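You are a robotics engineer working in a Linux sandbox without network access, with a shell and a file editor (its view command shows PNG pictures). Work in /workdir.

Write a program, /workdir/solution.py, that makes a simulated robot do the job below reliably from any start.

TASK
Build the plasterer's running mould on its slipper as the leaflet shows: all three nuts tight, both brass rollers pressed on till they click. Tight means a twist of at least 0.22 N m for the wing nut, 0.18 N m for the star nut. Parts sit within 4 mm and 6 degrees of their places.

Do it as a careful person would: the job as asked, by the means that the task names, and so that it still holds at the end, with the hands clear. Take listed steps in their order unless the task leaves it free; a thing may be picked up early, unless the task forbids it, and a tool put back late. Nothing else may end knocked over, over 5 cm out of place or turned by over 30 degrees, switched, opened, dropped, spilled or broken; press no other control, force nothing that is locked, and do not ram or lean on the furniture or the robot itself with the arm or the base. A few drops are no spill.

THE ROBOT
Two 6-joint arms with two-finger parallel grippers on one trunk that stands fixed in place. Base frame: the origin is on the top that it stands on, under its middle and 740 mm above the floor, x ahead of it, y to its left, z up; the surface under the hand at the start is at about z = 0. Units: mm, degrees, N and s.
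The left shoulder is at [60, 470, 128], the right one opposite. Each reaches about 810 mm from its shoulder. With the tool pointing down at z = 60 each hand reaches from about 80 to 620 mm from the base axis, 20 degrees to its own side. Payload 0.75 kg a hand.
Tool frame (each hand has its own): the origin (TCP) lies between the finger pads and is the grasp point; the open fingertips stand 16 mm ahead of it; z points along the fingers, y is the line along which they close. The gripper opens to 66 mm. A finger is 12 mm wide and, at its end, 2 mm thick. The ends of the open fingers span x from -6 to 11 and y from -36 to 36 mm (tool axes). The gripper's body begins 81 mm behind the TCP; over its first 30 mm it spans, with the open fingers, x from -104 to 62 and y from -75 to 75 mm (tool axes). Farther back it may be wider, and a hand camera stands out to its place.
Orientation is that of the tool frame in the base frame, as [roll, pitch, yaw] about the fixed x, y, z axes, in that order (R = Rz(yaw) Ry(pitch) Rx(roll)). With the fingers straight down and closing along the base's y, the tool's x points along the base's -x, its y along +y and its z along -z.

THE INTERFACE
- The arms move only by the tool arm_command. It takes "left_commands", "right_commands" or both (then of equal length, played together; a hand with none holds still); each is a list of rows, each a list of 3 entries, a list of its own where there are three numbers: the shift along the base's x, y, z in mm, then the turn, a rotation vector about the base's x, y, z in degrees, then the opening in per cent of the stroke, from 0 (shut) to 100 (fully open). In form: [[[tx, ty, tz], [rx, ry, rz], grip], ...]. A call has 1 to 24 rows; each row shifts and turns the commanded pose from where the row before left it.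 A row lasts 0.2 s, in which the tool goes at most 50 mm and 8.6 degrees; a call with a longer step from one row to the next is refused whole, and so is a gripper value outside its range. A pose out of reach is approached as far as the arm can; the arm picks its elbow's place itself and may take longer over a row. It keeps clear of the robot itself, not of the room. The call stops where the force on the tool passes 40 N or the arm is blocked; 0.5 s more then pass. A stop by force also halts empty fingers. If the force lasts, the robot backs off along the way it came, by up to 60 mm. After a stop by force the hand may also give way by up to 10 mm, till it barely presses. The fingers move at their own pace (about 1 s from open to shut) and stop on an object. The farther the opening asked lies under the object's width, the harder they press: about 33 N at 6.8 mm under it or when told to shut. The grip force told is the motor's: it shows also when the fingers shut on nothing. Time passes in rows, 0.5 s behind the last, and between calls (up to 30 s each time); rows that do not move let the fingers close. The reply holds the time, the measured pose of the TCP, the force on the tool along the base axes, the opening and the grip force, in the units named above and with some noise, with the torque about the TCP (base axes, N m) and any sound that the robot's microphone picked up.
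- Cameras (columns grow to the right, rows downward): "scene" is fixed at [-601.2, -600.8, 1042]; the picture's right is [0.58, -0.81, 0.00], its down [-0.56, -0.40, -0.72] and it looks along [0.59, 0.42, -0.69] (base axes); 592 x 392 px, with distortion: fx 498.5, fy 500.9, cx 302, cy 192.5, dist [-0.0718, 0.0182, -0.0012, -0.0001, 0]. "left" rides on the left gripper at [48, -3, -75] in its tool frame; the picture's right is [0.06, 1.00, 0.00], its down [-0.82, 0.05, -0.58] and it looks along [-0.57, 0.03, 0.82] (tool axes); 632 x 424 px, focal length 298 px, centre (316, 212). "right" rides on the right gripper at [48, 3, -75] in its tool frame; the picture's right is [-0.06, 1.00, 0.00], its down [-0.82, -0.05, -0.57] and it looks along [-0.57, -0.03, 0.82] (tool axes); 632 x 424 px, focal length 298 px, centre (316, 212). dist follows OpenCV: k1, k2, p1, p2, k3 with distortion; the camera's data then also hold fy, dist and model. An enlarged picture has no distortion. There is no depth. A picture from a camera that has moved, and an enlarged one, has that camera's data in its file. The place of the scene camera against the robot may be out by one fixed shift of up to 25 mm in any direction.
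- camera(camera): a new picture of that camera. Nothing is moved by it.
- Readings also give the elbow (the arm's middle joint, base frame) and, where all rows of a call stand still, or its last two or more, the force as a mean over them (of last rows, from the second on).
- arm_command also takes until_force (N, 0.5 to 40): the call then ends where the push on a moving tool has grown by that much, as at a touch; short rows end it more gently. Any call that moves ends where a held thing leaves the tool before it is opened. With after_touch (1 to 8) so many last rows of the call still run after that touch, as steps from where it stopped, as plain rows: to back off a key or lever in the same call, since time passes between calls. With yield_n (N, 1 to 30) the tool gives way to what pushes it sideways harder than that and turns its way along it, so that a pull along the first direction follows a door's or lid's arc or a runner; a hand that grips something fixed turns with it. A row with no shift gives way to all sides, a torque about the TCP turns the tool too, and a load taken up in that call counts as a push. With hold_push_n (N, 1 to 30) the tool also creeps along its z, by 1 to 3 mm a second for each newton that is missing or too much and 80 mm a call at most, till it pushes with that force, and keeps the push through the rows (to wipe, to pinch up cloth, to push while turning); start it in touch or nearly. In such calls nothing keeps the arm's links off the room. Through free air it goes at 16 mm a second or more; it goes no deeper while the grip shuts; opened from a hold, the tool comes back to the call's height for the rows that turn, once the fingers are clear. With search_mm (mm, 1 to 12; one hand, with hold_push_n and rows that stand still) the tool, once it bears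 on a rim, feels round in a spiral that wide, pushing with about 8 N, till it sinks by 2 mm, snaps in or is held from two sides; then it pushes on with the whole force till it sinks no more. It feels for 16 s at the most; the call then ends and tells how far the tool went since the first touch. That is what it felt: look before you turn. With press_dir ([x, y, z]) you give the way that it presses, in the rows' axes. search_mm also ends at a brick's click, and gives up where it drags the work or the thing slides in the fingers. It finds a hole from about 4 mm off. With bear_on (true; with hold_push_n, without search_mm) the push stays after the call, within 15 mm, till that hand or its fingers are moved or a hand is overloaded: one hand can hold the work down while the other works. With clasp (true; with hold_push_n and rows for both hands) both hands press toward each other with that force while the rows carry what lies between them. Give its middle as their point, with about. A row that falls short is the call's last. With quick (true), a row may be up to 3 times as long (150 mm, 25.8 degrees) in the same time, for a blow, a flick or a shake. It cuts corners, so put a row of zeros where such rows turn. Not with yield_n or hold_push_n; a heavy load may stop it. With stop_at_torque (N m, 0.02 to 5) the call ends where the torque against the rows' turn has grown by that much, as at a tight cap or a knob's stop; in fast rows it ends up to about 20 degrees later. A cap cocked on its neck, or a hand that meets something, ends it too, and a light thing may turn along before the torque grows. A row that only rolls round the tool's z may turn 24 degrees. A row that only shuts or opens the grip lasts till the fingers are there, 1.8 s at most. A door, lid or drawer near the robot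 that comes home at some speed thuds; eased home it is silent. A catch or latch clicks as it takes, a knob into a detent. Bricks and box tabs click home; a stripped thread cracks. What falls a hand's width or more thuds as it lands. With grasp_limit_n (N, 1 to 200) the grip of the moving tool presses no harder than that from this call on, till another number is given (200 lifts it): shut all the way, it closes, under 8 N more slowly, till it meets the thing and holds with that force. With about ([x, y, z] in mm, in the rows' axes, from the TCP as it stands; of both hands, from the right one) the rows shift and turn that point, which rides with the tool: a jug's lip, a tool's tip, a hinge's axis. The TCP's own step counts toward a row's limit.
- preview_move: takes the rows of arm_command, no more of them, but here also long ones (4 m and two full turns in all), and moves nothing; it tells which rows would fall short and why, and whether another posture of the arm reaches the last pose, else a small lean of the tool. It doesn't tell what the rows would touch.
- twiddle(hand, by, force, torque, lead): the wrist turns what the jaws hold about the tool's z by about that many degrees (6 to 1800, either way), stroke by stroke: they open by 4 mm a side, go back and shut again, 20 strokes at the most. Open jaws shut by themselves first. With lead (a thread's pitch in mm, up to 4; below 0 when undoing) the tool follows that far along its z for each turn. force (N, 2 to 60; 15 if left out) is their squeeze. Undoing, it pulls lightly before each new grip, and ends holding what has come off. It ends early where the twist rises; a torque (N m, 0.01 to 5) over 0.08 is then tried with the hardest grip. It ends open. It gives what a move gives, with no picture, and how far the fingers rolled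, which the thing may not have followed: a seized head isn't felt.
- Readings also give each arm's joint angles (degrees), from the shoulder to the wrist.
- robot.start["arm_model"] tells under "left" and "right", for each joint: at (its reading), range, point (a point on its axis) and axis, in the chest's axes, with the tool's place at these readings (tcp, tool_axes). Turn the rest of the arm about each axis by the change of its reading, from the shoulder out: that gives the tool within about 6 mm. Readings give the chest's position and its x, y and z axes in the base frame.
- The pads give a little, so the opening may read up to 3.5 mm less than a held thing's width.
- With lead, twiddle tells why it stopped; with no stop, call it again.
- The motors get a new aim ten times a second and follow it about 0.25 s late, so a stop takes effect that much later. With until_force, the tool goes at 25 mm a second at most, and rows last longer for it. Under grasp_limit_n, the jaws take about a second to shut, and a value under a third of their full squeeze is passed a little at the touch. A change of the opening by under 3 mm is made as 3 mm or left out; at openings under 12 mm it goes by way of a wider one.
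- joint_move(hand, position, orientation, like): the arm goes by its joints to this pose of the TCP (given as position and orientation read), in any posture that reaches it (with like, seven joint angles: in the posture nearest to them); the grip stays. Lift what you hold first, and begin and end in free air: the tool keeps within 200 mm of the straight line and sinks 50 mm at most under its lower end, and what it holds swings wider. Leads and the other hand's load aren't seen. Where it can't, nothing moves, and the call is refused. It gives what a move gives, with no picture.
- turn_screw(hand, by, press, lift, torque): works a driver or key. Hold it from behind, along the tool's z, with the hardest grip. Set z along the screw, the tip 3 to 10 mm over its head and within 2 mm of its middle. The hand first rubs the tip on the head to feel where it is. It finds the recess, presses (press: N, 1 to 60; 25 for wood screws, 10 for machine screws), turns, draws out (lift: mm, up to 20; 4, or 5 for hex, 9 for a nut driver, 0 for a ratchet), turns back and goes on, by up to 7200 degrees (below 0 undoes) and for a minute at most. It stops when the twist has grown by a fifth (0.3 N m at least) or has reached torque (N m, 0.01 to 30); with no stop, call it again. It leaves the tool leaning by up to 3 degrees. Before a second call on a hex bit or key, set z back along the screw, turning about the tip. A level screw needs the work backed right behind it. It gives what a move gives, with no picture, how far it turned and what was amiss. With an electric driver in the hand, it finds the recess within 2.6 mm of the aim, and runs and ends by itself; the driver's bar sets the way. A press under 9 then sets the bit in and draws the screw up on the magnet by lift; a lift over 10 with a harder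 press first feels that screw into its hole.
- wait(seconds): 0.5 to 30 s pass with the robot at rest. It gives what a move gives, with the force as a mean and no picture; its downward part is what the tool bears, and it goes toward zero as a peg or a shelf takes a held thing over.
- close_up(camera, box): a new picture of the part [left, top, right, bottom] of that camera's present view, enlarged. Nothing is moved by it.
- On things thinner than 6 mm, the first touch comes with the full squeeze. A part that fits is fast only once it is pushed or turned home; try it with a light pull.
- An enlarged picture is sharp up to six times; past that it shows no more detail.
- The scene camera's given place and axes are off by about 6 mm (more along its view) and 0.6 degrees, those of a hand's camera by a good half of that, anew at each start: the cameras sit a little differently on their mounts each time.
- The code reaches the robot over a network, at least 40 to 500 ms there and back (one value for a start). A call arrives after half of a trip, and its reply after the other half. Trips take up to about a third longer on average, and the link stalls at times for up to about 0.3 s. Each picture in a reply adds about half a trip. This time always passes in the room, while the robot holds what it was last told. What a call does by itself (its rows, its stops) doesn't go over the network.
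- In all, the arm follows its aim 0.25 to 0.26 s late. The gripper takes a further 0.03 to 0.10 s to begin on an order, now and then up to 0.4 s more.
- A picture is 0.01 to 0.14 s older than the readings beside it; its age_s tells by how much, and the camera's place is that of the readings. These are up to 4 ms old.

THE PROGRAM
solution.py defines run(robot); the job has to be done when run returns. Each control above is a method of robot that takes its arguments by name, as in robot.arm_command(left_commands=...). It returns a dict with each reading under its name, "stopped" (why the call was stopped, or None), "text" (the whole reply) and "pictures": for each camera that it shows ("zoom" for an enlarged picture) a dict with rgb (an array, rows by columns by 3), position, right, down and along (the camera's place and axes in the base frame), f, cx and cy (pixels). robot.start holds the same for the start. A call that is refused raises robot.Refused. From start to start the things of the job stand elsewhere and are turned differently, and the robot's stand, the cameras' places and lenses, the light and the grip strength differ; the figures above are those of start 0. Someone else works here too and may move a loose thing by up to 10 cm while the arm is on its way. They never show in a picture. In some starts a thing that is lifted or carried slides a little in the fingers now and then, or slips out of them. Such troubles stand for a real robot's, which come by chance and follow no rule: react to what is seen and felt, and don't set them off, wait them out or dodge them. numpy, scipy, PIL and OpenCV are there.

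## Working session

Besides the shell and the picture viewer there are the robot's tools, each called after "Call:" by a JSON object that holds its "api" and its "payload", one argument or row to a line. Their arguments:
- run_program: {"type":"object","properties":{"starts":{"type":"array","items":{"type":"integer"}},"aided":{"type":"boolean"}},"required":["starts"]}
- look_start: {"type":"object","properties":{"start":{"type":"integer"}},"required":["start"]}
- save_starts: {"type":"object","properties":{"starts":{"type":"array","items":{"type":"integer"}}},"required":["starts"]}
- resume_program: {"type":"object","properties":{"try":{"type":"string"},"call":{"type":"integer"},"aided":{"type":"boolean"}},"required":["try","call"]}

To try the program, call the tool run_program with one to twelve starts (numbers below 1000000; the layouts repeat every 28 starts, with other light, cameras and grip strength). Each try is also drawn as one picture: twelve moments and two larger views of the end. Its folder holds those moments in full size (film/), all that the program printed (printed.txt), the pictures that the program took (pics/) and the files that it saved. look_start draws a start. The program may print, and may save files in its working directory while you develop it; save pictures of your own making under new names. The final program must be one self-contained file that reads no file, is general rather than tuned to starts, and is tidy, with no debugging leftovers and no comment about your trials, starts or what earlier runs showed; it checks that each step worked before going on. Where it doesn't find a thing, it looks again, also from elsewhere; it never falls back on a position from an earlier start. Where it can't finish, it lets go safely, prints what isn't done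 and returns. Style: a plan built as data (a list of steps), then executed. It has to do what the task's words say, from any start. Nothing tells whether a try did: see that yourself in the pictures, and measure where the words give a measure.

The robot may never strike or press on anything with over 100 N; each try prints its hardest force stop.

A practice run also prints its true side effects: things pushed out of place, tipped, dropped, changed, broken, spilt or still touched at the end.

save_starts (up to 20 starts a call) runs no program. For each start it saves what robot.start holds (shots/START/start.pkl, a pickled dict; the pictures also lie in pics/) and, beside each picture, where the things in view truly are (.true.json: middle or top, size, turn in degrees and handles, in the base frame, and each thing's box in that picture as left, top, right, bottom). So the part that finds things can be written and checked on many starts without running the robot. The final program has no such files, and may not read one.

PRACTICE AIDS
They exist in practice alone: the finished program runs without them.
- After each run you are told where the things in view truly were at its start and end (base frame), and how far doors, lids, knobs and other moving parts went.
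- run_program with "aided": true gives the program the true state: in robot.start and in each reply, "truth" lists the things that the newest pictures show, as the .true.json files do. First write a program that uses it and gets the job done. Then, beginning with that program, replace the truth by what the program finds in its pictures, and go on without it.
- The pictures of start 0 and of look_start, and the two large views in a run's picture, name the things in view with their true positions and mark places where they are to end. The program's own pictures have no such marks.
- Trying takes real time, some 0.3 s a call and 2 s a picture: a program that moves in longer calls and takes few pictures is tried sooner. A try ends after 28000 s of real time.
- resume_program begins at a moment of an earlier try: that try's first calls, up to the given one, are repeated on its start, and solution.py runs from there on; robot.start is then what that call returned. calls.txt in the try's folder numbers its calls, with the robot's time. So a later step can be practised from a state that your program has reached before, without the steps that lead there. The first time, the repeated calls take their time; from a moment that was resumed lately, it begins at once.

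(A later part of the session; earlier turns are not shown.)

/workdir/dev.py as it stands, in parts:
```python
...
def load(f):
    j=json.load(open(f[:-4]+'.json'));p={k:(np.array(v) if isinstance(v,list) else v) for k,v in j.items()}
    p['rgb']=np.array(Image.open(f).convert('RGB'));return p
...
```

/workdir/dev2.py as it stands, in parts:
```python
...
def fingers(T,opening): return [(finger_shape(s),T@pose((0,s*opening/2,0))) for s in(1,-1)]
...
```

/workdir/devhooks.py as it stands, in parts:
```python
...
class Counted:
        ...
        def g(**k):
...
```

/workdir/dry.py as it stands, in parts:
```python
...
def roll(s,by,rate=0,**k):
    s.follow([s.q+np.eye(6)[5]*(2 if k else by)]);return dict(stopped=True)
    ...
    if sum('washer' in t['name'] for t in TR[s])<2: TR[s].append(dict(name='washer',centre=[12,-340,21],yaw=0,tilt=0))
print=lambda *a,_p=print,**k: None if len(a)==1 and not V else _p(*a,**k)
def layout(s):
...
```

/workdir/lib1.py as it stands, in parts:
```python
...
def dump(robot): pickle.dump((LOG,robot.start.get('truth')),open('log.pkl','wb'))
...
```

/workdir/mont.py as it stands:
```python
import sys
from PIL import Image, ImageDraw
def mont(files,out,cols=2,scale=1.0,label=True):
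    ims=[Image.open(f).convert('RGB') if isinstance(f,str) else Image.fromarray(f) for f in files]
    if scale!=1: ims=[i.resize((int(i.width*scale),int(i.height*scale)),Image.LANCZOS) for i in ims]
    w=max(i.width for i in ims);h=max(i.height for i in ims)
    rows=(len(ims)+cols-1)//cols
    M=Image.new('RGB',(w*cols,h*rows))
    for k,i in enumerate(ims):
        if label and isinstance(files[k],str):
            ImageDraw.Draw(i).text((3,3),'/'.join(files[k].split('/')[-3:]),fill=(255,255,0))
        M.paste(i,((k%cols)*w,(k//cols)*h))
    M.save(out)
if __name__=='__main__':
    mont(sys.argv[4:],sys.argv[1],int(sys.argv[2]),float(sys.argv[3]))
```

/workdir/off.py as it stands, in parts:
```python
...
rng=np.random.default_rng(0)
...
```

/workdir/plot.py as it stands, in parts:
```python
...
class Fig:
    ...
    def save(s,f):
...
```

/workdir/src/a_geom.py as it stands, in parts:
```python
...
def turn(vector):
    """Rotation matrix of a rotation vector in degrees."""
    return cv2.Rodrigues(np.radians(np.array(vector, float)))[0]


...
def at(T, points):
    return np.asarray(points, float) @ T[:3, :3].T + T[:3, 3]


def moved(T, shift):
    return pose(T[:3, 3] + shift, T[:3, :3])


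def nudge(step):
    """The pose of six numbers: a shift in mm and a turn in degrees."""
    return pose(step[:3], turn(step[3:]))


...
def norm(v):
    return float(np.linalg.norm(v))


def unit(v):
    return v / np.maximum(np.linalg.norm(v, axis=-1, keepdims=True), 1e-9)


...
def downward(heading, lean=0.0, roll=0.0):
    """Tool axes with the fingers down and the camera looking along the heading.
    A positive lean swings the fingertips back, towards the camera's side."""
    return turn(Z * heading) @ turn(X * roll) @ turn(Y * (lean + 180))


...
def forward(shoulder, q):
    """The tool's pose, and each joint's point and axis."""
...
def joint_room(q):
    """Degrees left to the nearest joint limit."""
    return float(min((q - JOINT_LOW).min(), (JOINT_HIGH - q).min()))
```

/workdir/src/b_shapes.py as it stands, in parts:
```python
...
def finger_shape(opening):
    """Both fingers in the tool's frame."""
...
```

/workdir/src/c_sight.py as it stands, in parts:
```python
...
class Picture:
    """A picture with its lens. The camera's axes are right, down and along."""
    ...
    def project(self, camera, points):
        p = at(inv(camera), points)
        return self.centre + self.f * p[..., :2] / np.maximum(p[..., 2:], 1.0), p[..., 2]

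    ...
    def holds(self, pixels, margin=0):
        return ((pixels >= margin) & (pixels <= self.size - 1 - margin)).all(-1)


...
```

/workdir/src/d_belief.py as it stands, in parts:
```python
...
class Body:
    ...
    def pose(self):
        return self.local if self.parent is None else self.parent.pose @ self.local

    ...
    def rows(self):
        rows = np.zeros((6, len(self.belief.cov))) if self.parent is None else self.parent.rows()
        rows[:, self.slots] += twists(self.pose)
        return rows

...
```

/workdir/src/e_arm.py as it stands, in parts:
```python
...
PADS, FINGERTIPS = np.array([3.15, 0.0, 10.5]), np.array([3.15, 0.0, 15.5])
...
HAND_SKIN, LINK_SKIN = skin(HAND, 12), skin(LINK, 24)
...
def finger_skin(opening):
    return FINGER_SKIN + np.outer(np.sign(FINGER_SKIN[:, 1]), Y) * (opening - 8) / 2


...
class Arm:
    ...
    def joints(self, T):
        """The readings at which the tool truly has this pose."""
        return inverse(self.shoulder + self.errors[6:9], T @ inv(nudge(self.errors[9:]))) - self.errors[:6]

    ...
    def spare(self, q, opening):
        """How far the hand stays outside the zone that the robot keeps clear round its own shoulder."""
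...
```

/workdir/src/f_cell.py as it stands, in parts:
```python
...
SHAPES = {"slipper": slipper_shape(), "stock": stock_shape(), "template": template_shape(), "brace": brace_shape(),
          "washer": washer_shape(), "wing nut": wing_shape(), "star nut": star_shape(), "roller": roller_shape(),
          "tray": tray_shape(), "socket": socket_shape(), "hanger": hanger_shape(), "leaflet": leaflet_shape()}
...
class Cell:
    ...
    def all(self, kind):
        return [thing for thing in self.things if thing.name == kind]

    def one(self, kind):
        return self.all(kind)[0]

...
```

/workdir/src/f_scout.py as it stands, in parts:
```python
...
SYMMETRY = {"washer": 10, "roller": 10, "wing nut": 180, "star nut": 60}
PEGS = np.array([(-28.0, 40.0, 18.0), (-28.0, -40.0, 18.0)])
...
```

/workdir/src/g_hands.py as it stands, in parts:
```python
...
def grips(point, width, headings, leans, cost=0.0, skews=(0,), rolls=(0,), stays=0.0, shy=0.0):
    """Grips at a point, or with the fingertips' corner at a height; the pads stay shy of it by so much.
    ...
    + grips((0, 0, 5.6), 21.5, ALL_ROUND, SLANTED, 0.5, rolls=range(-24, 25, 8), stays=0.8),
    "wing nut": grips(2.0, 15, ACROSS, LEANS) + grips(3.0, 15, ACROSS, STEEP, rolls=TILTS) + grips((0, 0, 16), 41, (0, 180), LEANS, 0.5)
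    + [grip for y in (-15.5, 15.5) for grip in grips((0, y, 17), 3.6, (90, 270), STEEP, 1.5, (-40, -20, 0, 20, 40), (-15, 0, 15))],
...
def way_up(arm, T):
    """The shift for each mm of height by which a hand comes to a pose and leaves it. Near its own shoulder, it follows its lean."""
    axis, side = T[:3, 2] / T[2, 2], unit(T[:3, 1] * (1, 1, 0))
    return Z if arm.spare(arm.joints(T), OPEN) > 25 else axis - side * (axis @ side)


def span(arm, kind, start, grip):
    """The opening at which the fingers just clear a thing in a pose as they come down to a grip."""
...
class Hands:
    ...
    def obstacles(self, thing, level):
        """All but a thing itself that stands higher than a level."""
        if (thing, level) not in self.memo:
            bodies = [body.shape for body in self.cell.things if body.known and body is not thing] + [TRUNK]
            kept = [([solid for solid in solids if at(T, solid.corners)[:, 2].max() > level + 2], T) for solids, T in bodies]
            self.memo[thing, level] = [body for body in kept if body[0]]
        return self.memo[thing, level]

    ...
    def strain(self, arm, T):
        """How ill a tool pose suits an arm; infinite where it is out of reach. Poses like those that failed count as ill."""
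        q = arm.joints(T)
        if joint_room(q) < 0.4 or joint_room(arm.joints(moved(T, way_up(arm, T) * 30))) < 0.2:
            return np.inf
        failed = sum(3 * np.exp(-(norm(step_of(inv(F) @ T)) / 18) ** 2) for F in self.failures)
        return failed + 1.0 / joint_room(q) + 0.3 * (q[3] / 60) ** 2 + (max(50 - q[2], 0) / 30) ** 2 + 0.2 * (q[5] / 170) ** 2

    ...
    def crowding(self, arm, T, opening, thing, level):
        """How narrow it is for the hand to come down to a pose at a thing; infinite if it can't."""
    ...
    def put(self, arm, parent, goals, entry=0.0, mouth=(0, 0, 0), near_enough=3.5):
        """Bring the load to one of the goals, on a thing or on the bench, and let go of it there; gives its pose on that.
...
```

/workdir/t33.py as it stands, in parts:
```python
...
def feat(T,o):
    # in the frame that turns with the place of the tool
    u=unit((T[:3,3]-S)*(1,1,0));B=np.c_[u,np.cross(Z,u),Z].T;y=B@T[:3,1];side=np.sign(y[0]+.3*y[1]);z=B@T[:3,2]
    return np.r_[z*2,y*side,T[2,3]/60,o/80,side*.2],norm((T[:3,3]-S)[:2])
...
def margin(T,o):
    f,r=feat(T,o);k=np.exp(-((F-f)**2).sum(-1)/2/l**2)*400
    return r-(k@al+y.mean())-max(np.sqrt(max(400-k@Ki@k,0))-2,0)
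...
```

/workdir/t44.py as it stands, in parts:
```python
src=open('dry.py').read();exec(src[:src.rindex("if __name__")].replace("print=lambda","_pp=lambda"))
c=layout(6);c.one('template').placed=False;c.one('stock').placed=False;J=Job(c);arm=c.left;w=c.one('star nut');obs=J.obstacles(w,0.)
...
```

```bash
cd /workdir && ls runs/036_start68/*.pkl; cat t33.py | head -40; grep -n "washer" runs/036_start68/log.txt | sed -n '1,60p' | cut -c1-170 | tail -22
```

```text
runs/036_start68/drop_0712.pkl
runs/036_start68/drop_0713.pkl
runs/036_start68/drop_0716.pkl
runs/036_start68/drop_0717.pkl
runs/036_start68/drop_0737.pkl
runs/036_start68/drop_0738.pkl
runs/036_start68/drop_0741.pkl
runs/036_start68/drop_0742.pkl
runs/036_start68/drop_0763.pkl
runs/036_start68/drop_0766.pkl
runs/036_start68/fits.pkl
runs/036_start68/moves.pkl
exec(open('off.py').read())
from scipy.optimize import differential_evolution
Ts,op=pickle.load(open('bound.pkl','rb'));S=np.array([60,-470,0.]);sh=np.array([60,-470,128.])
def feat(T,o):
    # in the frame that turns with the place of the tool
    u=unit((T[:3,3]-S)*(1,1,0));B=np.c_[u,np.cross(Z,u),Z].T;y=B@T[:3,1];side=np.sign(y[0]+.3*y[1]);z=B@T[:3,2]
    return np.r_[z*2,y*side,T[2,3]/60,o/80,side*.2],norm((T[:3,3]-S)[:2])
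F,y=map(np.array,zip(*[feat(T,o) for T,o in zip(Ts,op)]));l=.7
Ki=np.linalg.inv(np.exp(-((F[:,None]-F)**2).sum(-1)/2/l**2)*400+np.eye(len(F))*.5);al=Ki@(y-y.mean());print((al/np.diag(Ki)).std())
def margin(T,o):
    f,r=feat(T,o);k=np.exp(-((F-f)**2).sum(-1)/2/l**2)*400
    return r-(k@al+y.mean())-max(np.sqrt(max(400-k@Ki@k,0))-2,0)
if __name__=='__main__':
  for run in sorted(glob.glob('runs/031*')):
    cks=sorted(glob.glob(run+'/ck*'));J=load_ck(cks[5]);c=J.cell;arm=c.right;W=at(c.one('tray').pose,(-28,-40,20.5));out=[]
    def parts(p):
        hd,lean,roll,px,pz=p;axes=downward(hd,lean)@turn(X*roll);T=pose(W-axes@np.array([px,0,pz]),axes);q=arm.joints(T)
        return margin(forward(sh,q)[0],27+abs(roll)/15),joint_room(q),at(T,HAND_SKIN)[:,2].min(),q
    def cost(p):
        m,j,h,q=parts(p);return -m+5*max(1-j,0)+max(17-h,0)
    for mr in (.1,10,20,30):
        r=differential_evolution(cost,[(0,360),(-70,70),(-mr,mr),(1,5.3),(9,13)],maxiter=25,popsize=10,seed=1,polish=False);out.append('%5.1f(%3d %3d %3d)'%(-r.fun,*r.x[:3]))
    print(run[-2:],*out,arm.errors[:6].round(1),flush=True)
554:[249 404s]   fit 249 right washer q 0.97 n 173 step [ 0.06  0.35  0.02 -0.05  0.02  0.  ] sd [0.18 0.18 2.75 0.52 0.56 1.33]
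555:[249 404s] seated washer [-0.03  0.27  0.62 -0.06  0.02  0.07]
556:[249 404s] STEP fit washer right True
814:[551 625s] TROUBLE the left hand can't get at the washer
935:[679 718s] shift right washer [ 230. -230.    0.] cost 17.212025813553858 [   7.07    6.93   10.31   65.82 -113.59    7.54] 29.50601456482054
937:[683 729s]   fit 683 right washer q 0.99 n 51 step [ 0.34  0.24  0.73 -0.02  0.03  0.03] sd [1.06 0.56 2.32 0.16 0.2  0.54]
938:[684 729s]   fit 684 right washer q 0.97 n 126 step [-0.41 -0.2  -0.85 -0.   -0.    0.  ] sd [1.05 0.53 2.31 0.15 0.19 0.53]
939:[687 732s]   fit 687 right washer q 0.96 n 127 step [-0.23 -0.05 -0.81 -0.    0.02  0.  ] sd [0.85 0.38 1.95 0.16 0.19 0.51]
941:[693 737s]   fit 693 right washer q 0.99 n 44 step [ 1.03  1.57  1.43 -2.33 -8.02  9.4 ] sd [ 1.28  0.85  2.03  3.49  8.85 10.95]
942:[694 737s]   fit 694 right washer q 0.99 n 95 step [ 0.16  0.14  0.64  0.02 -0.09  0.22] sd [0.96 0.22 1.89 1.17 1.11 2.74]
943:[694 737s] in hand washer True 20.3 [  0.62  -3.24   1.16 -12.73   0.36   1.22]
944:[694 737s] TROUBLE there is no room to put the washer down
945:[697 741s] TROUBLE there is no room to put the washer down
946:[699 744s] TROUBLE there is no room to put the washer down
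947:[701 746s] TROUBLE there is no room to put the washer down
948:[703 749s] TROUBLE there is no room to put the washer down
949:[705 752s] TROUBLE there is no room to put the washer down
950:[705 752s] TROUBLE there is no room to put the washer down
951:[706 758s] STEP fit washer left False
952:[707 761s] DROPPED washer [ 287.27 -184.48  144.98   19.19  -18.62  -54.98]
953:[707 761s] TROUBLE the washer slipped out of the fingers
956:[717 774s] LANDED washer [([324.0, -228.0, 3.0], 90.0, 0)]
```

```bash
cd /workdir && cat > t45.py <<'EOF'
src=open('dry.py').read();exec(src[:src.rindex("if __name__")].replace("print=lambda","_pp=lambda"))
import collections
def load_drop(p):
    d=pickle.load(open(p,'rb'));J=d['J'];c=J.cell
    for t in c.things: t.solids=SHAPES[t.name]
    for a in c.arms: a.fingers.solids=finger_shape(a.opening)
    return d
if __name__=='__main__':
  for run in ('68','90','112','119'):
    d=load_drop(sorted(glob.glob('runs/036_start%s/drop*'%run))[0]);J=d['J'];c=J.cell;arm=c.right
    w=c.all('washer')[0];tray=c.one('tray');w.put(None,tray.pose@pose(PEGS[1]),np.zeros(6));c.all('washer')[1].placed=False
    for t in c.all('wing nut'):
        if t.pose[1,3]<-300: t.placed=False
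    print(run,'errors',arm.errors.round(1),'washer',w.pose[:3,3],'read',forward(arm.shoulder,arm.joints(pose(w.pose[:3,3],downward(80,35))))[0][:3,3])
    obs=J.obstacles(w,8.);rows=[]
    r=np.random.default_rng(0)
    for k in range(6000):
        h,l,ro=r.uniform((0,-62,-35),(360,62,35));g=grips((0,0,5.6),21.5,[h],[l],rolls=[ro],stays=.8)[0];T=w.pose@g.pose;q=arm.joints(T)
        if joint_room(q)<.5: continue
        op=span(arm,'washer',w.pose,g)+4;sp=arm.spare(q,op)
        if sp<0: continue
        cr=J.crowding(arm,T,op,w,8.)
        if cr<np.inf: rows.append((round(margin(forward(sh,q)[0],op),1),round(sp,1),round(h),round(l),round(ro),round(op,1),round(cr,1),round(J.strain(arm,T),1),q.round()))
    for x in sorted(rows,key=lambda r:-r[0])[:10]: print('  ',*x)
EOF
python3 t45.py; ls runs/036_start68/ov | sed -n '1,200p' | tr '\n' ' ' | tail -c 400
```

```text
68 errors [-0.7  0.5 -0.9  1.9  1.1 -1.7 -2.6 -4.3  1.2 -0.3 -0.2 -0.2  0.  -0.1  0.1] washer [   8.02 -342.53   17.97] read [  15.47 -341.01   14.3 ]
   -60.0 9.3 92 30 -33 34.6 1.4 1.4 [ 76.   2. 146.  23.  71. -22.]
   -60.3 6.8 77 43 -26 30.0 1.9 0.6 [ 75.   7. 143.  22.  75.  -7.]
   -60.6 6.0 89 25 -30 34.5 1.3 0.8 [ 75.  -4. 149.  23.  67. -22.]
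   -60.7 2.1 77 31 -24 31.9 1.3 1.7 [ 76.  -3. 148.  23.  68.  -9.]
   -60.9 5.6 62 47 -15 27.8 2.1 0.5 [ 74.   7. 143.  23.  74.   4.]
   -61.0 4.2 51 43 -7 27.2 1.3 1.7 [ 76.   3. 145.  22.  72.  13.]
   -61.0 5.6 46 46 -2 26.7 1.3 1.4 [ 76.   5. 144.  22.  73.  16.]
   -61.2 6.5 36 49 6 27.1 2.5 1.0 [ 75.   8. 143.  22.  75.  22.]
   -61.3 1.0 64 40 -18 29.1 1.3 0.5 [ 74.   1. 147.  23.  70.   1.]
   -61.4 0.8 58 40 -13 28.3 1.3 0.6 [ 75.  -0. 147.  23.  70.   7.]
90 errors [ 0.8 -0.1 -0.1  0.8 -1.   3.4  4.  -3.3  1.  -0.2 -0.1 -0.1 -0.2 -0.   0.1] washer [  17.06 -343.51   17.89] read [  17.39 -343.81   18.41]
   -40.8 8.3 296 -2 33 38.6 1.7 0.4 [ 72. -10. 152.  24.  67. 118.]
   -55.8 8.9 297 -3 31 36.2 2.1 1.5 [ 76. -11. 152.  22.  66. 122.]
   -60.3 10.0 92 30 -33 34.6 1.4 0.5 [ 74.   2. 145.  23.  74. -28.]
   -60.3 7.7 77 43 -26 30.0 2.6 0.4 [ 73.   8. 142.  23.  77. -13.]
   -60.4 7.7 75 42 -22 29.7 1.6 0.7 [ 75.   5. 143.  22.  76. -10.]
   -60.6 7.0 64 43 -13 27.9 1.5 1.6 [ 76.   5. 143.  21.  75.  -0.]
   -60.7 6.9 61 44 -12 27.6 1.4 1.9 [ 76.   5. 143.  21.  75.   1.]
   -60.8 6.3 62 47 -15 27.8 2.7 0.3 [ 73.   7. 143.  23.  77.  -2.]
   -61.1 5.6 64 40 -15 28.9 1.3 0.9 [ 75.   2. 145.  22.  73.  -2.]
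   -61.1 9.5 89 25 -30 34.5 1.3 0.4 [ 74.  -3. 148.  24.  70. -28.]
112 errors [ 1.6  0.4  0.  -4.4 -0.7  4.5  5.1  1.   1.   0.2  0.4 -0.1 -0.1  0.  -0. ] washer [  19.42 -342.97   18.03] read [   3.95 -342.55   20.81]
   -35.8 14.2 296 -2 33 38.7 1.6 0.3 [ 71. -11. 153.  29.  67. 117.]
   -47.8 14.0 176 -48 -33 29.8 2.5 0.3 [  67.   10.  143.   31.   80. -145.]
   -47.9 20.5 190 -50 -31 28.5 3.9 0.6 [  74.   13.  139.   27.   83. -149.]
   -47.9 11.6 172 -44 -34 31.0 1.5 0.3 [  67.    8.  144.   31.   79. -140.]
   -48.0 14.5 77 43 -26 30.0 1.9 0.3 [ 71.   7. 143.  28.  77. -14.]
   -48.1 16.7 187 -53 -25 28.1 4.1 0.3 [  67.   11.  142.   30.   80. -153.]
   -48.2 14.6 183 -51 -26 28.2 3.0 0.3 [  66.   10.  144.   31.   79. -151.]
   -48.2 18.6 297 -3 31 36.2 2.0 0.6 [ 74. -13. 153.  27.  66. 121.]
   -48.2 16.8 92 30 -33 34.6 1.4 0.3 [ 72.   1. 145.  28.  73. -29.]
   -48.3 19.0 191 -49 -27 28.7 1.7 0.5 [  72.   10.  141.   27.   81. -149.]
119 errors [ 1.2  0.2  0.2 -4.4  1.3 -0.7 -2.2 -1.4  0.1  0.3 -0.4  0.2 -0.1  0.1  0. ] washer [   4.5  -344.83   17.9 ] read [  -5.45 -335.64   17.86]
   -33.8 1.0 118 -3 -33 38.7 1.3 0.4 [ 73. -13. 153.  32.  63. -62.]
   -40.4 18.3 92 30 -33 34.6 1.4 0.6 [ 74.   1. 146.  29.  71. -23.]
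   -40.4 17.4 77 43 -26 30.0 1.9 0.4 [ 73.   7. 143.  29.  74.  -8.]
   -40.6 17.3 75 42 -22 29.7 1.3 0.8 [ 75.   4. 144.  28.  73.  -5.]
   -41.0 17.1 62 47 -15 27.8 2.1 0.4 [ 73.   6. 144.  29.  74.   3.]
   -41.1 13.7 66 46 -22 28.2 3.0 0.2 [ 70.   6. 145.  31.  73.  -3.]
   -41.4 8.7 77 35 -30 32.5 1.4 0.2 [ 70.   0. 148.  32.  70. -15.]
   -41.4 14.4 64 40 -15 28.9 1.3 1.2 [ 75.   0. 146.  28.  70.   3.]
   -41.4 13.3 89 25 -30 34.5 1.3 0.5 [ 74.  -5. 149.  30.  67. -23.]
   -41.5 15.6 58 42 -11 27.6 1.3 0.8 [ 75.   1. 145.  28.  71.   7.]
ht.jpg 0693_right.jpg 0694_right.jpg 0712_right.jpg 0716_right.jpg 0721_right.jpg 0722_right.jpg 0725_right.jpg 0730_right.jpg 0731_right.jpg 0737_right.jpg 0738_right.jpg 0741_right.jpg 0742_right.jpg 0747_left.jpg 0748_left.jpg 0751_left.jpg 0756_left.jpg 0757_left.jpg 0763_left.jpg 0766_left.jpg 0807_left.jpg 0808_left.jpg 0815_left.jpg 0816_left.jpg 0826_left.jpg 0838_right.jpg 0839_right.jpg 
```

```bash
cd /workdir && cat > t46.py <<'EOF'
exec(open('t45.py').read().split("if __name__=='__main__':\n  for run in ('68'")[0])
print(len(F),'probe poses')
def study(run):
    d=load_drop(sorted(glob.glob('runs/036_start%s/drop*'%run))[0]);J=d['J'];c=J.cell;arm=c.right
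    w=c.all('washer')[0];tray=c.one('tray');w.put(None,tray.pose@pose(PEGS[1]),np.zeros(6));c.all('washer')[1].placed=False
    for t in c.all('wing nut'): t.placed=False
    obs=J.obstacles(w,8.);rows=[];r=np.random.default_rng(0)
    for kk in range(15000):
        h,le,ro=r.uniform((0,-66,-45),(360,66,45));ax=downward(h,le)@turn(X*ro);T=pose(at(w.pose,(0,0,2.5))-ax@np.array([3.15,0,13.5]),ax);q=arm.joints(T)
        if joint_room(q)<.5: continue
        op=27;sp=arm.spare(q,op)
        if sp<0: continue
        low=at(T,HAND_SKIN)[:,2].min();fl=at(T,finger_skin(op))[:,2].min()
        if low<14 or fl<8.3: continue
        U=forward(sh,q)[0];f,rr=feat(U,op);k=np.exp(-((F-f)**2).sum(-1)/2/l**2)*400;sd=np.sqrt(max(400-k@Ki@k,0))
        rows.append((round(rr-(k@al+y.mean()),1),round(sd,1),round(sp,1),round(h),round(le),round(ro),round(low),q.round()))
    print(run)
    for lo,hi in ((0,10),(10,20),(20,30),(30,38),(38,46)):
        for x in sorted([x for x in rows if lo<=abs(x[5])<hi],key=lambda r:-r[2])[:3]: print('  ',*x)
for run in ('68','90'): study(run)
EOF
python3 t46.py; cat exp7.py | head -40
```

```text
400 probe poses
68
   5.0 2.0 8.1 224 -55 -2 16 [  75.   12.  140.   21.   80. -164.]
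   4.7 1.6 7.3 43 48 1 19 [ 75.   7. 143.  21.  74.  18.]
   4.3 1.2 7.0 46 49 -3 15 [ 74.   8. 143.  22.  75.  14.]
   3.7 1.4 7.8 23 46 15 18 [ 75.   7. 143.  21.  74.  31.]
   4.6 1.7 7.7 213 -52 -10 20 [  75.   10.  141.   22.   78. -156.]
   5.9 1.2 7.0 61 47 -15 16 [ 74.   7. 143.  22.  74.   4.]
   11.6 1.3 7.2 80 35 -27 35 [ 74.   2. 146.  23.  71. -12.]
   10.0 1.9 6.5 268 -27 29 48 [ 76.  -4. 148.  22.  69. 161.]
   3.2 0.7 5.9 180 -46 -29 20 [  72.    8.  143.   24.   76. -137.]
   0.5 1.9 12.3 290 -6 34 51 [ 74.  -9. 152.  23.  65. 130.]
   3.1 1.2 11.4 287 -9 37 43 [ 71.  -6. 151.  25.  67. 131.]
   2.8 1.4 11.3 287 -9 35 47 [ 72.  -8. 152.  24.  66. 132.]
   14.1 2.0 13.7 284 -22 39 32 [ 74.   1. 146.  22.  72. 143.]
   9.3 1.5 13.6 285 -16 39 37 [ 73.  -2. 149.  24.  69. 137.]
   -0.5 2.4 13.5 300 -5 41 37 [ 73.  -1. 148.  23.  70. 120.]
90
   4.8 2.3 9.2 227 -55 -2 17 [  75.   13.  139.   21.   82. -170.]
   3.6 1.4 8.4 224 -55 -2 16 [  73.   12.  140.   22.   82. -169.]
   2.5 1.2 7.1 216 -50 -7 23 [  74.    9.  141.   22.   79. -163.]
   4.0 2.0 9.0 203 -48 -19 23 [  76.    9.  140.   21.   80. -153.]
   2.9 1.0 7.5 213 -52 -10 20 [  73.   10.  141.   22.   80. -162.]
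   4.3 0.6 7.2 61 47 -15 16 [ 72.   7. 143.  23.  76.  -1.]
   14.9 1.2 11.0 86 34 -29 36 [ 74.   3. 144.  22.  74. -21.]
   4.1 1.4 9.5 191 -46 -28 20 [  74.   10.  140.   22.   80. -145.]
   3.6 1.2 9.3 191 -45 -26 23 [  74.    8.  141.   22.   79. -145.]
   7.6 1.9 16.6 288 -18 35 42 [ 75.  -2. 147.  21.  72. 136.]
   1.1 3.1 16.5 297 -13 37 41 [ 76.  -1. 146.  21.  72. 126.]
   19.3 1.6 14.4 102 25 -37 31 [ 74.   3. 144.  22.  74. -37.]
   12.7 2.6 18.8 117 13 -39 35 [ 76.   1. 145.  22.  73. -53.]
   5.6 2.7 17.3 296 -14 40 34 [ 74.   1. 145.  22.  74. 126.]
   7.3 1.9 14.7 120 8 -40 38 [ 74.  -0. 146.  23.  72. -61.]
def run(robot):
    c=Cell(robot);A=c.right;rng=np.random.default_rng(1);out=[];t0=time.time()
    A.follow([A.joints(pose((150,-300,200),downward(200,-30)))])
    def ask(T,grip=100.):
        q=A.joints(T);poses=[forward(A.shoulder,a)[0] for a in np.linspace(A.aim,q,5)]
        rows=[[[float(v) for v in B[:3,3]-P[:3,3]],[float(v) for v in turn_of(B[:3,:3]@P[:3,:3].T)],grip] for P,B in zip(poses,poses[1:])]
        return robot.preview_move(right_commands=rows)['text']
    W=np.array([12,-340,20.5]);out_dir=unit((W-A.shoulder)*(1,1,0))
    for opening,n in ((27,260),(0,70),(45,70)):
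        A.set_grip(opening);A.pause(3);k=0
        while k<n and time.time()-t0<2400:
            axes=downward(rng.uniform(0,360),rng.uniform(-65,65))@turn(X*rng.uniform(-45,45))
            T=pose(W+Z*rng.uniform(-2,6)-axes@PADS,axes);q=A.joints(T)
            if min(joint_room(A.joints(moved(T,out_dir*s))) for s in (-12,0,16))<.5 or not -14<A.spare(q,opening)<22 or at(T,HAND_SKIN)[:,2].min()<10: continue
            k+=1;mid=5-A.spare(q,opening);lo,hi=mid-12,mid+12;texts=[]
            for _ in range(5):
                s=(lo+hi)/2;t=ask(moved(T,out_dir*s));texts.append((s,t[:200]))
                if "4" in t.split("(")[0]: lo=s
                else: hi=s
            out.append(dict(T=T,opening=A.opening,lo=lo,hi=hi,texts=texts,dir=out_dir))
    pickle.dump(out,open('probe.pkl','wb'));print(len(out),time.time()-t0);print(out[0]['texts'])
```

```bash
cd /workdir && cat > t47.py <<'EOF'
exec(open('off.py').read())
from scipy.optimize import least_squares
Ts,op=pickle.load(open('bound.pkl','rb'));Ts=np.array(Ts);op=np.array(op);S=np.array([60,-470,0.])
print(np.unique(op.round()),Ts[:,2,3].min(),Ts[:,2,3].max())
def world(P): return np.einsum('nij,nkj->nki',Ts[:,:3,:3],P)+Ts[:,None,:3,3]-S
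t=np.linspace(0,1,14)
def frustum(a,b,z0,z1,open_=True):
    # corners (x0,x1,y0,y1) at two levels
    A=np.array([(a[0],a[2],z0),(a[1],a[2],z0),(a[1],a[3],z0),(a[0],a[3],z0)]);B=np.array([(b[0],b[2],z1),(b[1],b[2],z1),(b[1],b[3],z1),(b[0],b[3],z1)])
    P=np.vstack([A[None]*(1-t[:,None,None])+B[None]*t[:,None,None],A[None]*(1-t[:,None,None])+np.roll(A,1,0)[None]*t[:,None,None]]).reshape(-1,3)
    P=P[None]+(op[:,None,None]/2*Y if open_ else 0*op[:,None,None])
    return np.concatenate([P,P*(1,-1,1)],1)
def cyl(W,R,H,rr=0):
    a,b=np.hypot(W[...,0],W[...,1])-R,W[...,2]-H
    return np.hypot(a.clip(0),b.clip(0))+np.maximum(a,b).clip(None,0)-rr
def slab(W,R,H,ang,rr=0):
    a,b=W[...,1]*np.cos(ang)+W[...,0]*np.sin(ang)-R,W[...,2]-H
    return np.hypot(a.clip(0),b.clip(0))+np.maximum(a,b).clip(None,0)-rr
def spheres(p,n,base):
    p=np.array(p);c=p[:4*n].reshape(n,4);P=c[None,:,:3]+op[:,None,None]/2*Y;W=world(np.concatenate([P,P*(1,-1,1)],1))
    return (base(W,*p[4*n:])-np.r_[c[:,3],c[:,3]]).min(1)
models={
 'frustum cyl':(lambda p:cyl(world(frustum((p[0],p[1],0,p[2]),(p[3],p[4],0,p[5]),p[6],-60)),p[7],p[8],p[9]).min(1),[-2,8,2,-25,25,28,15,100,50,10]),
 'frustum slab':(lambda p:slab(world(frustum((p[0],p[1],0,p[2]),(p[3],p[4],0,p[5]),p[6],-60)),p[7],p[8],p[10],p[9]).min(1),[-2,8,2,-25,25,28,15,100,50,10,0]),
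 'box cyl':(lambda p:cyl(world(frustum((p[0],p[1],0,p[2]),(p[3],p[4],0,p[5]),p[6],-60)),p[7],p[8],p[9]).min(1),[-15,15,20,-25,25,28,15,90,70,5]),
 'sph3 cyl':(lambda p:spheres(p,3,cyl),[3,2,12,8,0,8,-10,15,0,15,-40,22,100,50,5]),
 'sph3 slab':(lambda p:spheres(p,3,slab),[3,2,12,8,0,8,-10,15,0,15,-40,22,100,50,0,5]),
}
for name,(f,p0) in models.items():
    best=None
    for k in range(6):
        r=least_squares(f,np.array(p0,float)+(rng.normal(size=len(p0))*np.where(np.array(p0)==0,.1,4) if k else 0),loss='soft_l1',max_nfev=60)
        if best is None or r.cost<best.cost: best=r
    e=f(best.x);print(name,'rms %.2f'%e.std(),np.percentile(e,[1,10,50,90,99]).round(1),best.x.round(1),flush=True)
EOF
timeout 550 python3 t47.py
```

```text
[ 0. 27. 45.] 23.412722892334028 35.992517604214136
frustum cyl rms 4.25 [-8.5 -4.3 -0.   5.6 14. ] [  3.4   2.7  -2.2 -15.1  15.6  17.1 -12.5 127.1  99.2  -0.6]
frustum slab rms 2.45 [-5.7 -2.3 -0.1  3.   7.6] [  -3.7    7.    -2.4  -38.8   41.3   68.9   -4.4  381.   343.8 -289.8    0.5]
box cyl rms 4.26 [-8.4 -4.1 -0.1  6.1 14.3] [  4.7   1.1   3.  -16.5  17.   18.2 -15.4 125.7 100.2  -0.6]
sph3 cyl rms 3.71 [-9.5 -4.7  0.1  4.6  9.1] [   1.4    4.5  -25.7    7.     1.4    2.3  -74.1   26.    -2.8   47.4 -168.6   59.   101.    99.2   21. ]
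sph3 slab rms 1.09 [-3.5 -1.3  0.1  0.8  3.4] [       2.7       -3.2       13.6  1223080.4        3.1      -13.        10.7  1223084.9        2.5      -20.9      -56.4  1223128.8       51.5       78.         1.2 -1223135.9]
```

```bash
cd /workdir && cat > t47.py <<'EOF'
exec(open('off.py').read())
from scipy.optimize import least_squares
Ts,op=pickle.load(open('bound.pkl','rb'));Ts=np.array(Ts);op=np.array(op);S=np.array([60,-470,0.]);U=unit(np.array([-48,130,0.]))
OFF=[0]
def world(P): return np.einsum('nij,nkj->nki',Ts[:,:3,:3],P)+Ts[:,None,:3,3]-S+U*OFF[0]
t=np.linspace(0,1,10)
def frustum(a,b,z0,z1,open_=True):
    A=np.array([(a[0],a[2],z0),(a[1],a[2],z0),(a[1],a[3],z0),(a[0],a[3],z0)]);B=np.array([(b[0],b[2],z1),(b[1],b[2],z1),(b[1],b[3],z1),(b[0],b[3],z1)])
    P=np.vstack([A[None]*(1-t[:,None,None])+B[None]*t[:,None,None]]).reshape(-1,3)
    P=P[None]+(op[:,None,None]/2*Y if open_ else 0*op[:,None,None])
    return np.concatenate([P,P*(1,-1,1)],1)
def cyl(W,R,H,cx=0):
    a,b=np.hypot(W[...,0]-cx,W[...,1])-R,W[...,2]-H
    return np.hypot(a.clip(0),b.clip(0))+np.maximum(a,b).clip(None,0)
def caps(W,H,cx=0): return np.hypot(np.hypot(W[...,0]-cx,W[...,1]),(W[...,2]-H).clip(0))-100
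def ball(W,H,cx=0): return np.hypot(np.hypot(W[...,0]-cx,W[...,1]),(W[...,2]-H))-100
def slab(W,R,H,ang):
    a,b=W[...,1]*np.cos(ang/57)+W[...,0]*np.sin(ang/57)-R,W[...,2]-H
    return np.hypot(a.clip(0),b.clip(0))+np.maximum(a,b).clip(None,0)
def spheres(p,n,base):
    p=np.array(p);c=p[:4*n].reshape(n,4);P=c[None,:,:3]+op[:,None,None]/2*Y;W=world(np.concatenate([P,P*(1,-1,1)],1))
    return (base(W,*p[4*n:])-np.r_[c[:,3],c[:,3]]).min(1)
fr=lambda p:world(frustum((p[0],p[1],0,p[2]),(p[3],p[4],0,p[5]),p[6],-60))
s3=[3,2,12,8,0,8,-10,15,0,15,-40,22]
models={
 'frustum cyl':(lambda p:(cyl(fr(p),*p[7:10])-p[10]).min(1),[-2,8,2,-25,25,28,15,100,50,1,10]),
 'frustum slab':(lambda p:(slab(fr(p),*p[7:10])-p[10]).min(1),[-2,8,2,-25,25,28,15,100,50,1,10]),
 'frustum ball':(lambda p:(ball(fr(p),*p[7:9])-p[9]).min(1),[-2,8,2,-25,25,28,15,40,1,10]),
 'sph3 cyl':(lambda p:spheres(p,3,cyl),s3+[100,50,1]),
 'sph3 slab':(lambda p:spheres(p,3,slab),s3+[100,50,1]),
 'sph3 ball':(lambda p:spheres(p,3,ball),s3+[40,1]),
}
def res(f,p):
    OFF[0]=0;a=f(p);OFF[0]=3;b=f(p);return a/np.maximum((b-a)/3,.05)
for name,(f,p0) in list(models.items())[int(sys.argv[1])::2]:
    best=None
    for k in range(8):
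        r=least_squares(lambda p:np.r_[res(f,p),(p-p0)/40],np.array(p0,float)+(rng.normal(size=len(p0))*5 if k else 0),loss='soft_l1',max_nfev=40)
        if best is None or r.cost<best.cost: best=r
    e=res(f,best.x);print(name,'rms %.2f'%e.std(),np.percentile(e,[1,10,50,90,99]).round(1),best.x.round(1),flush=True)
EOF
timeout 500 python3 t47.py 0 > d1.txt & timeout 500 python3 t47.py 1 >d2.txt; wait; cat d1.txt d2.txt
```

```text
frustum cyl rms 3.92 [-4.4 -2.3 -0.1  7.4 13.3] [ -8.7  11.3  10.7 -23.8  24.5  26.8 -20.4 125.2  95.8 -29.9  -7.2]
frustum ball rms 4.08 [-5.3 -2.6 -0.1  7.1 14.9] [ -1.1   5.8  -0.3 -22.3  22.4  26.3  -6.5  59.8 -34.2  22.2]
sph3 slab rms 3.81 [-6.3 -2.7  0.   4.6 15.4] [ 12.4   9.6 -37.7  29.1 -16.1  17.2 -28.8  17.6  -0.5  26.8 -79.3  47.1  90.9  63.7  12.2]
frustum slab rms 4.21 [-6.3 -3.1 -0.1  5.9 16.6] [-14.   16.4  13.2 -19.6  18.   43.  -26.   93.9  60.1  14.4  14.3]
sph3 cyl rms 3.92 [-6.9 -3.1 -0.1  5.  13.6] [ 12.2   8.2 -37.1  13.5 -12.2  12.4 -31.2   7.7  -0.5  22.5 -85.   39.8 115.7  69.5 -39.4]
sph3 ball rms 4.11 [-4.8 -2.9 -0.1  6.5 15.6] [  2.6  -1.8 -16.1  29.1  15.2  17.  -47.7  29.5 -18.   19.3 -39.6  21.9  50.1 -42.5]
```

```bash
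cd /workdir && cat > t48.py <<'EOF'
exec(open('t45.py').read().split("if __name__=='__main__':\n  for run in ('68'")[0])
def study(run,rollset,leans,height):
    d=load_drop(sorted(glob.glob('runs/036_start%s/drop*'%run))[0]);J=d['J'];c=J.cell;arm=c.right
    w=c.all('washer')[0];tray=c.one('tray');w.put(None,tray.pose@pose(PEGS[1]),np.zeros(6));c.all('washer')[1].placed=False
    for t in c.all('wing nut'): t.placed=False
    rows=[];why=collections.Counter()
    for h in range(0,360,5):
      for le in leans:
        for ro in rollset:
            g=grips((0,0,height),21.5,[h],[le],rolls=[ro],stays=.8)[0];T=w.pose@g.pose;q=arm.joints(T)
            if joint_room(q)<.4 or arm.spare(q,28)<0: continue
            op=span(arm,'washer',w.pose,g)+4
            m0=margin(forward(sh,q)[0],op)
            if m0<3: continue
            st=J.strain(arm,T);cr=J.crowding(arm,T,op,w,8.)
            m1=margin(forward(sh,arm.joints(moved(T,way_up(arm,T)*22)))[0],op)
            rows.append((round(m0,1),round(m1,1),'sp',round(arm.spare(q,op)),h,le,ro,'op',round(op,1),'st',round(st,1),'cr',round(cr,1),'low',round(at(T,finger_skin(op))[:,2].min(),1),round(joint_room(q),1),round(joint_room(arm.joints(moved(T,way_up(arm,T)*30))),1)))
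    print(run,len(rows))
    for x in sorted(rows,key=lambda r:-r[0])[:14]: print('  ',*x)
for run in ('68',): study(run,(-32,-24,-16,-8,0,8,16,24,32),np.outer((1,-1),range(20,57,4)).ravel(),5.6)
EOF
python3 t48.py; python3 - <<'EOF'
import os;os.chdir('/workdir')
exec(open('off.py').read())
for v in ([7.07,6.93,10.31,65.82,-113.59,7.54],[5.55,6.9,12.07,83.79,-113.18,3.02],[7.32,6.14,12.83,47.02,-129.18,19.]):
    T=nudge(np.array(v));h,p,r=Rotation.from_matrix(T[:3,:3]@turn(Y*180)).as_euler('ZYX',degrees=True);print(h%360,p,-r,at(T,PADS))
EOF
```

```text
68 43
   14.5 27.9 sp 9 90 32 -32 op 33.7 st 1.1 cr 1.4 low 9.2 0.9 1.2
   13.0 26.8 sp 8 90 28 -32 op 34.6 st 0.7 cr 1.4 low 8.8 1.6 1.7
   12.2 25.2 sp 4 95 20 -32 op 35.2 st 1.0 cr 1.4 low 8.4 1.0 0.5
   11.6 17.7 sp 8 275 -24 32 op 35.0 st inf cr 1.4 low 8.5 0.6 0.2
   10.6 21.9 sp 7 270 -36 32 op 33.3 st 1.7 cr 1.4 low 9.5 0.7 1.3
   10.4 24.8 sp 6 90 24 -32 op 35.2 st 0.5 cr 1.3 low 8.5 2.4 2.3
   9.7 19.7 sp 6 270 -32 32 op 33.7 st 1.0 cr 1.4 low 9.1 1.3 1.6
   9.7 15.3 sp 7 275 -20 32 op 35.2 st 0.8 cr 2.0 low 8.4 1.7 1.1
   9.6 24.0 sp 7 85 36 -32 op 33.5 st 0.4 cr 1.4 low 9.5 3.0 3.8
   9.3 23.7 sp 7 85 40 -32 op 32.0 st 0.4 cr 1.4 low 10.1 2.5 3.7
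   8.8 23.5 sp 4 85 32 -32 op 33.8 st 0.3 cr 1.4 low 9.1 3.5 4.1
   8.8 17.7 sp 5 270 -28 32 op 34.6 st 0.7 cr 1.4 low 8.8 2.1 2.1
   7.9 22.9 sp 7 85 44 -32 op 31.1 st 0.5 cr inf low 10.6 2.1 3.6
   7.7 15.9 sp 3 270 -24 32 op 35.2 st 0.6 cr 1.6 low 8.5 2.9 2.7
69.9970330407071 44.00266314973225 -23.99766488915665 [ 0.  -0.   5.6]
80.00339782509138 32.00036501824851 -24.002272262637614 [-0.   0.   5.6]
40.00100493942436 44.00163635996662 0.0020204140374751626 [-0.   -0.01  7.47]
```

```bash
cd /workdir && python3 mont.py m.png 3 1 runs/036_start68/ov/0684_right.jpg runs/036_start68/ov/0687_right.jpg runs/036_start68/ov/0694_right.jpg
```

```text
(no output)
```

View /workdir/m.png

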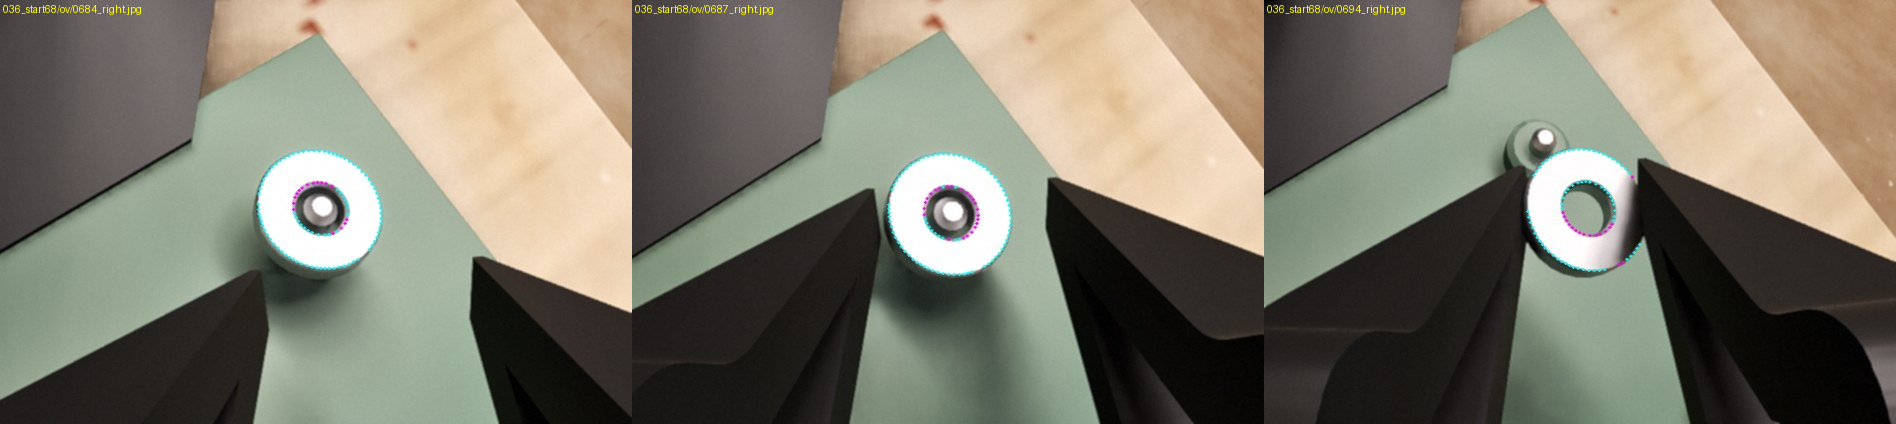

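```bash
cd /workdir && cat > t49.py <<'EOF'
exec(open('t45.py').read().split("if __name__=='__main__':\n  for run in ('68'")[0])
def nearest(d):
    th=d['J'].cell.things[d['k']];ts=[t for t in d['truth'] or [] if d['kind'] in t['name']]
    known=[u.pose[:3,3] for u in d['J'].cell.all(d['kind']) if u.known]
    ts=[t for t in ts if all(norm((np.array(t['centre'])-p)[:2])>12 for p in known)]
    return min(ts,key=lambda t:norm((np.array(t['centre'])-th.pose[:3,3])[:2])) if ts else None
if __name__=='__main__':
    tiles=collections.defaultdict(list);idx=[]
    for p in sorted(glob.glob('runs/036*/drop*')):
        d=load_drop(p);t=nearest(d);arm=getattr(d['J'].cell,d['side']);pic=Picture(d['raw'])
        idx.append((p,d['kind'],d['zoom'],t))
        if t is None or (d['kind'] in SYMMETRY and not d['zoom']): continue
        px,dep=pic.project(arm.camera.pose,np.array(t['centre'],float));r=int(pic.f/dep*(32 if d['kind'] in SYMMETRY else 105))
        if not pic.holds(px): continue
        im=cv2.resize(cv2.getRectSubPix(pic.rgb,(2*r,2*r),tuple(map(float,px))),(160,160),interpolation=cv2.INTER_AREA)
        cv2.putText(im,'%s/%s t%d'%(p.split('start')[1].split('/')[0],p[-7:-4],t['tilt']),(2,12),0,.42,(255,0,0),1)
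        if t['tilt']>10 or d['kind']=='stock': tiles[d['kind'] in SYMMETRY].append((d['kind'],im))
    pickle.dump(idx,open('dropidx.pkl','wb'))
    for k,v in tiles.items():
        v=[im for _,im in sorted(v,key=lambda x:x[0])];v+=[v[0]*0]*(-len(v)%10)
        Image.fromarray(np.vstack([np.hstack(v[i:i+10]) for i in range(0,len(v),10)])).save('m%d.png'%(k+1))
    print(len(idx),sum(t is None for *_,t in idx))
EOF
python3 t49.py
```

```text
252 0
```

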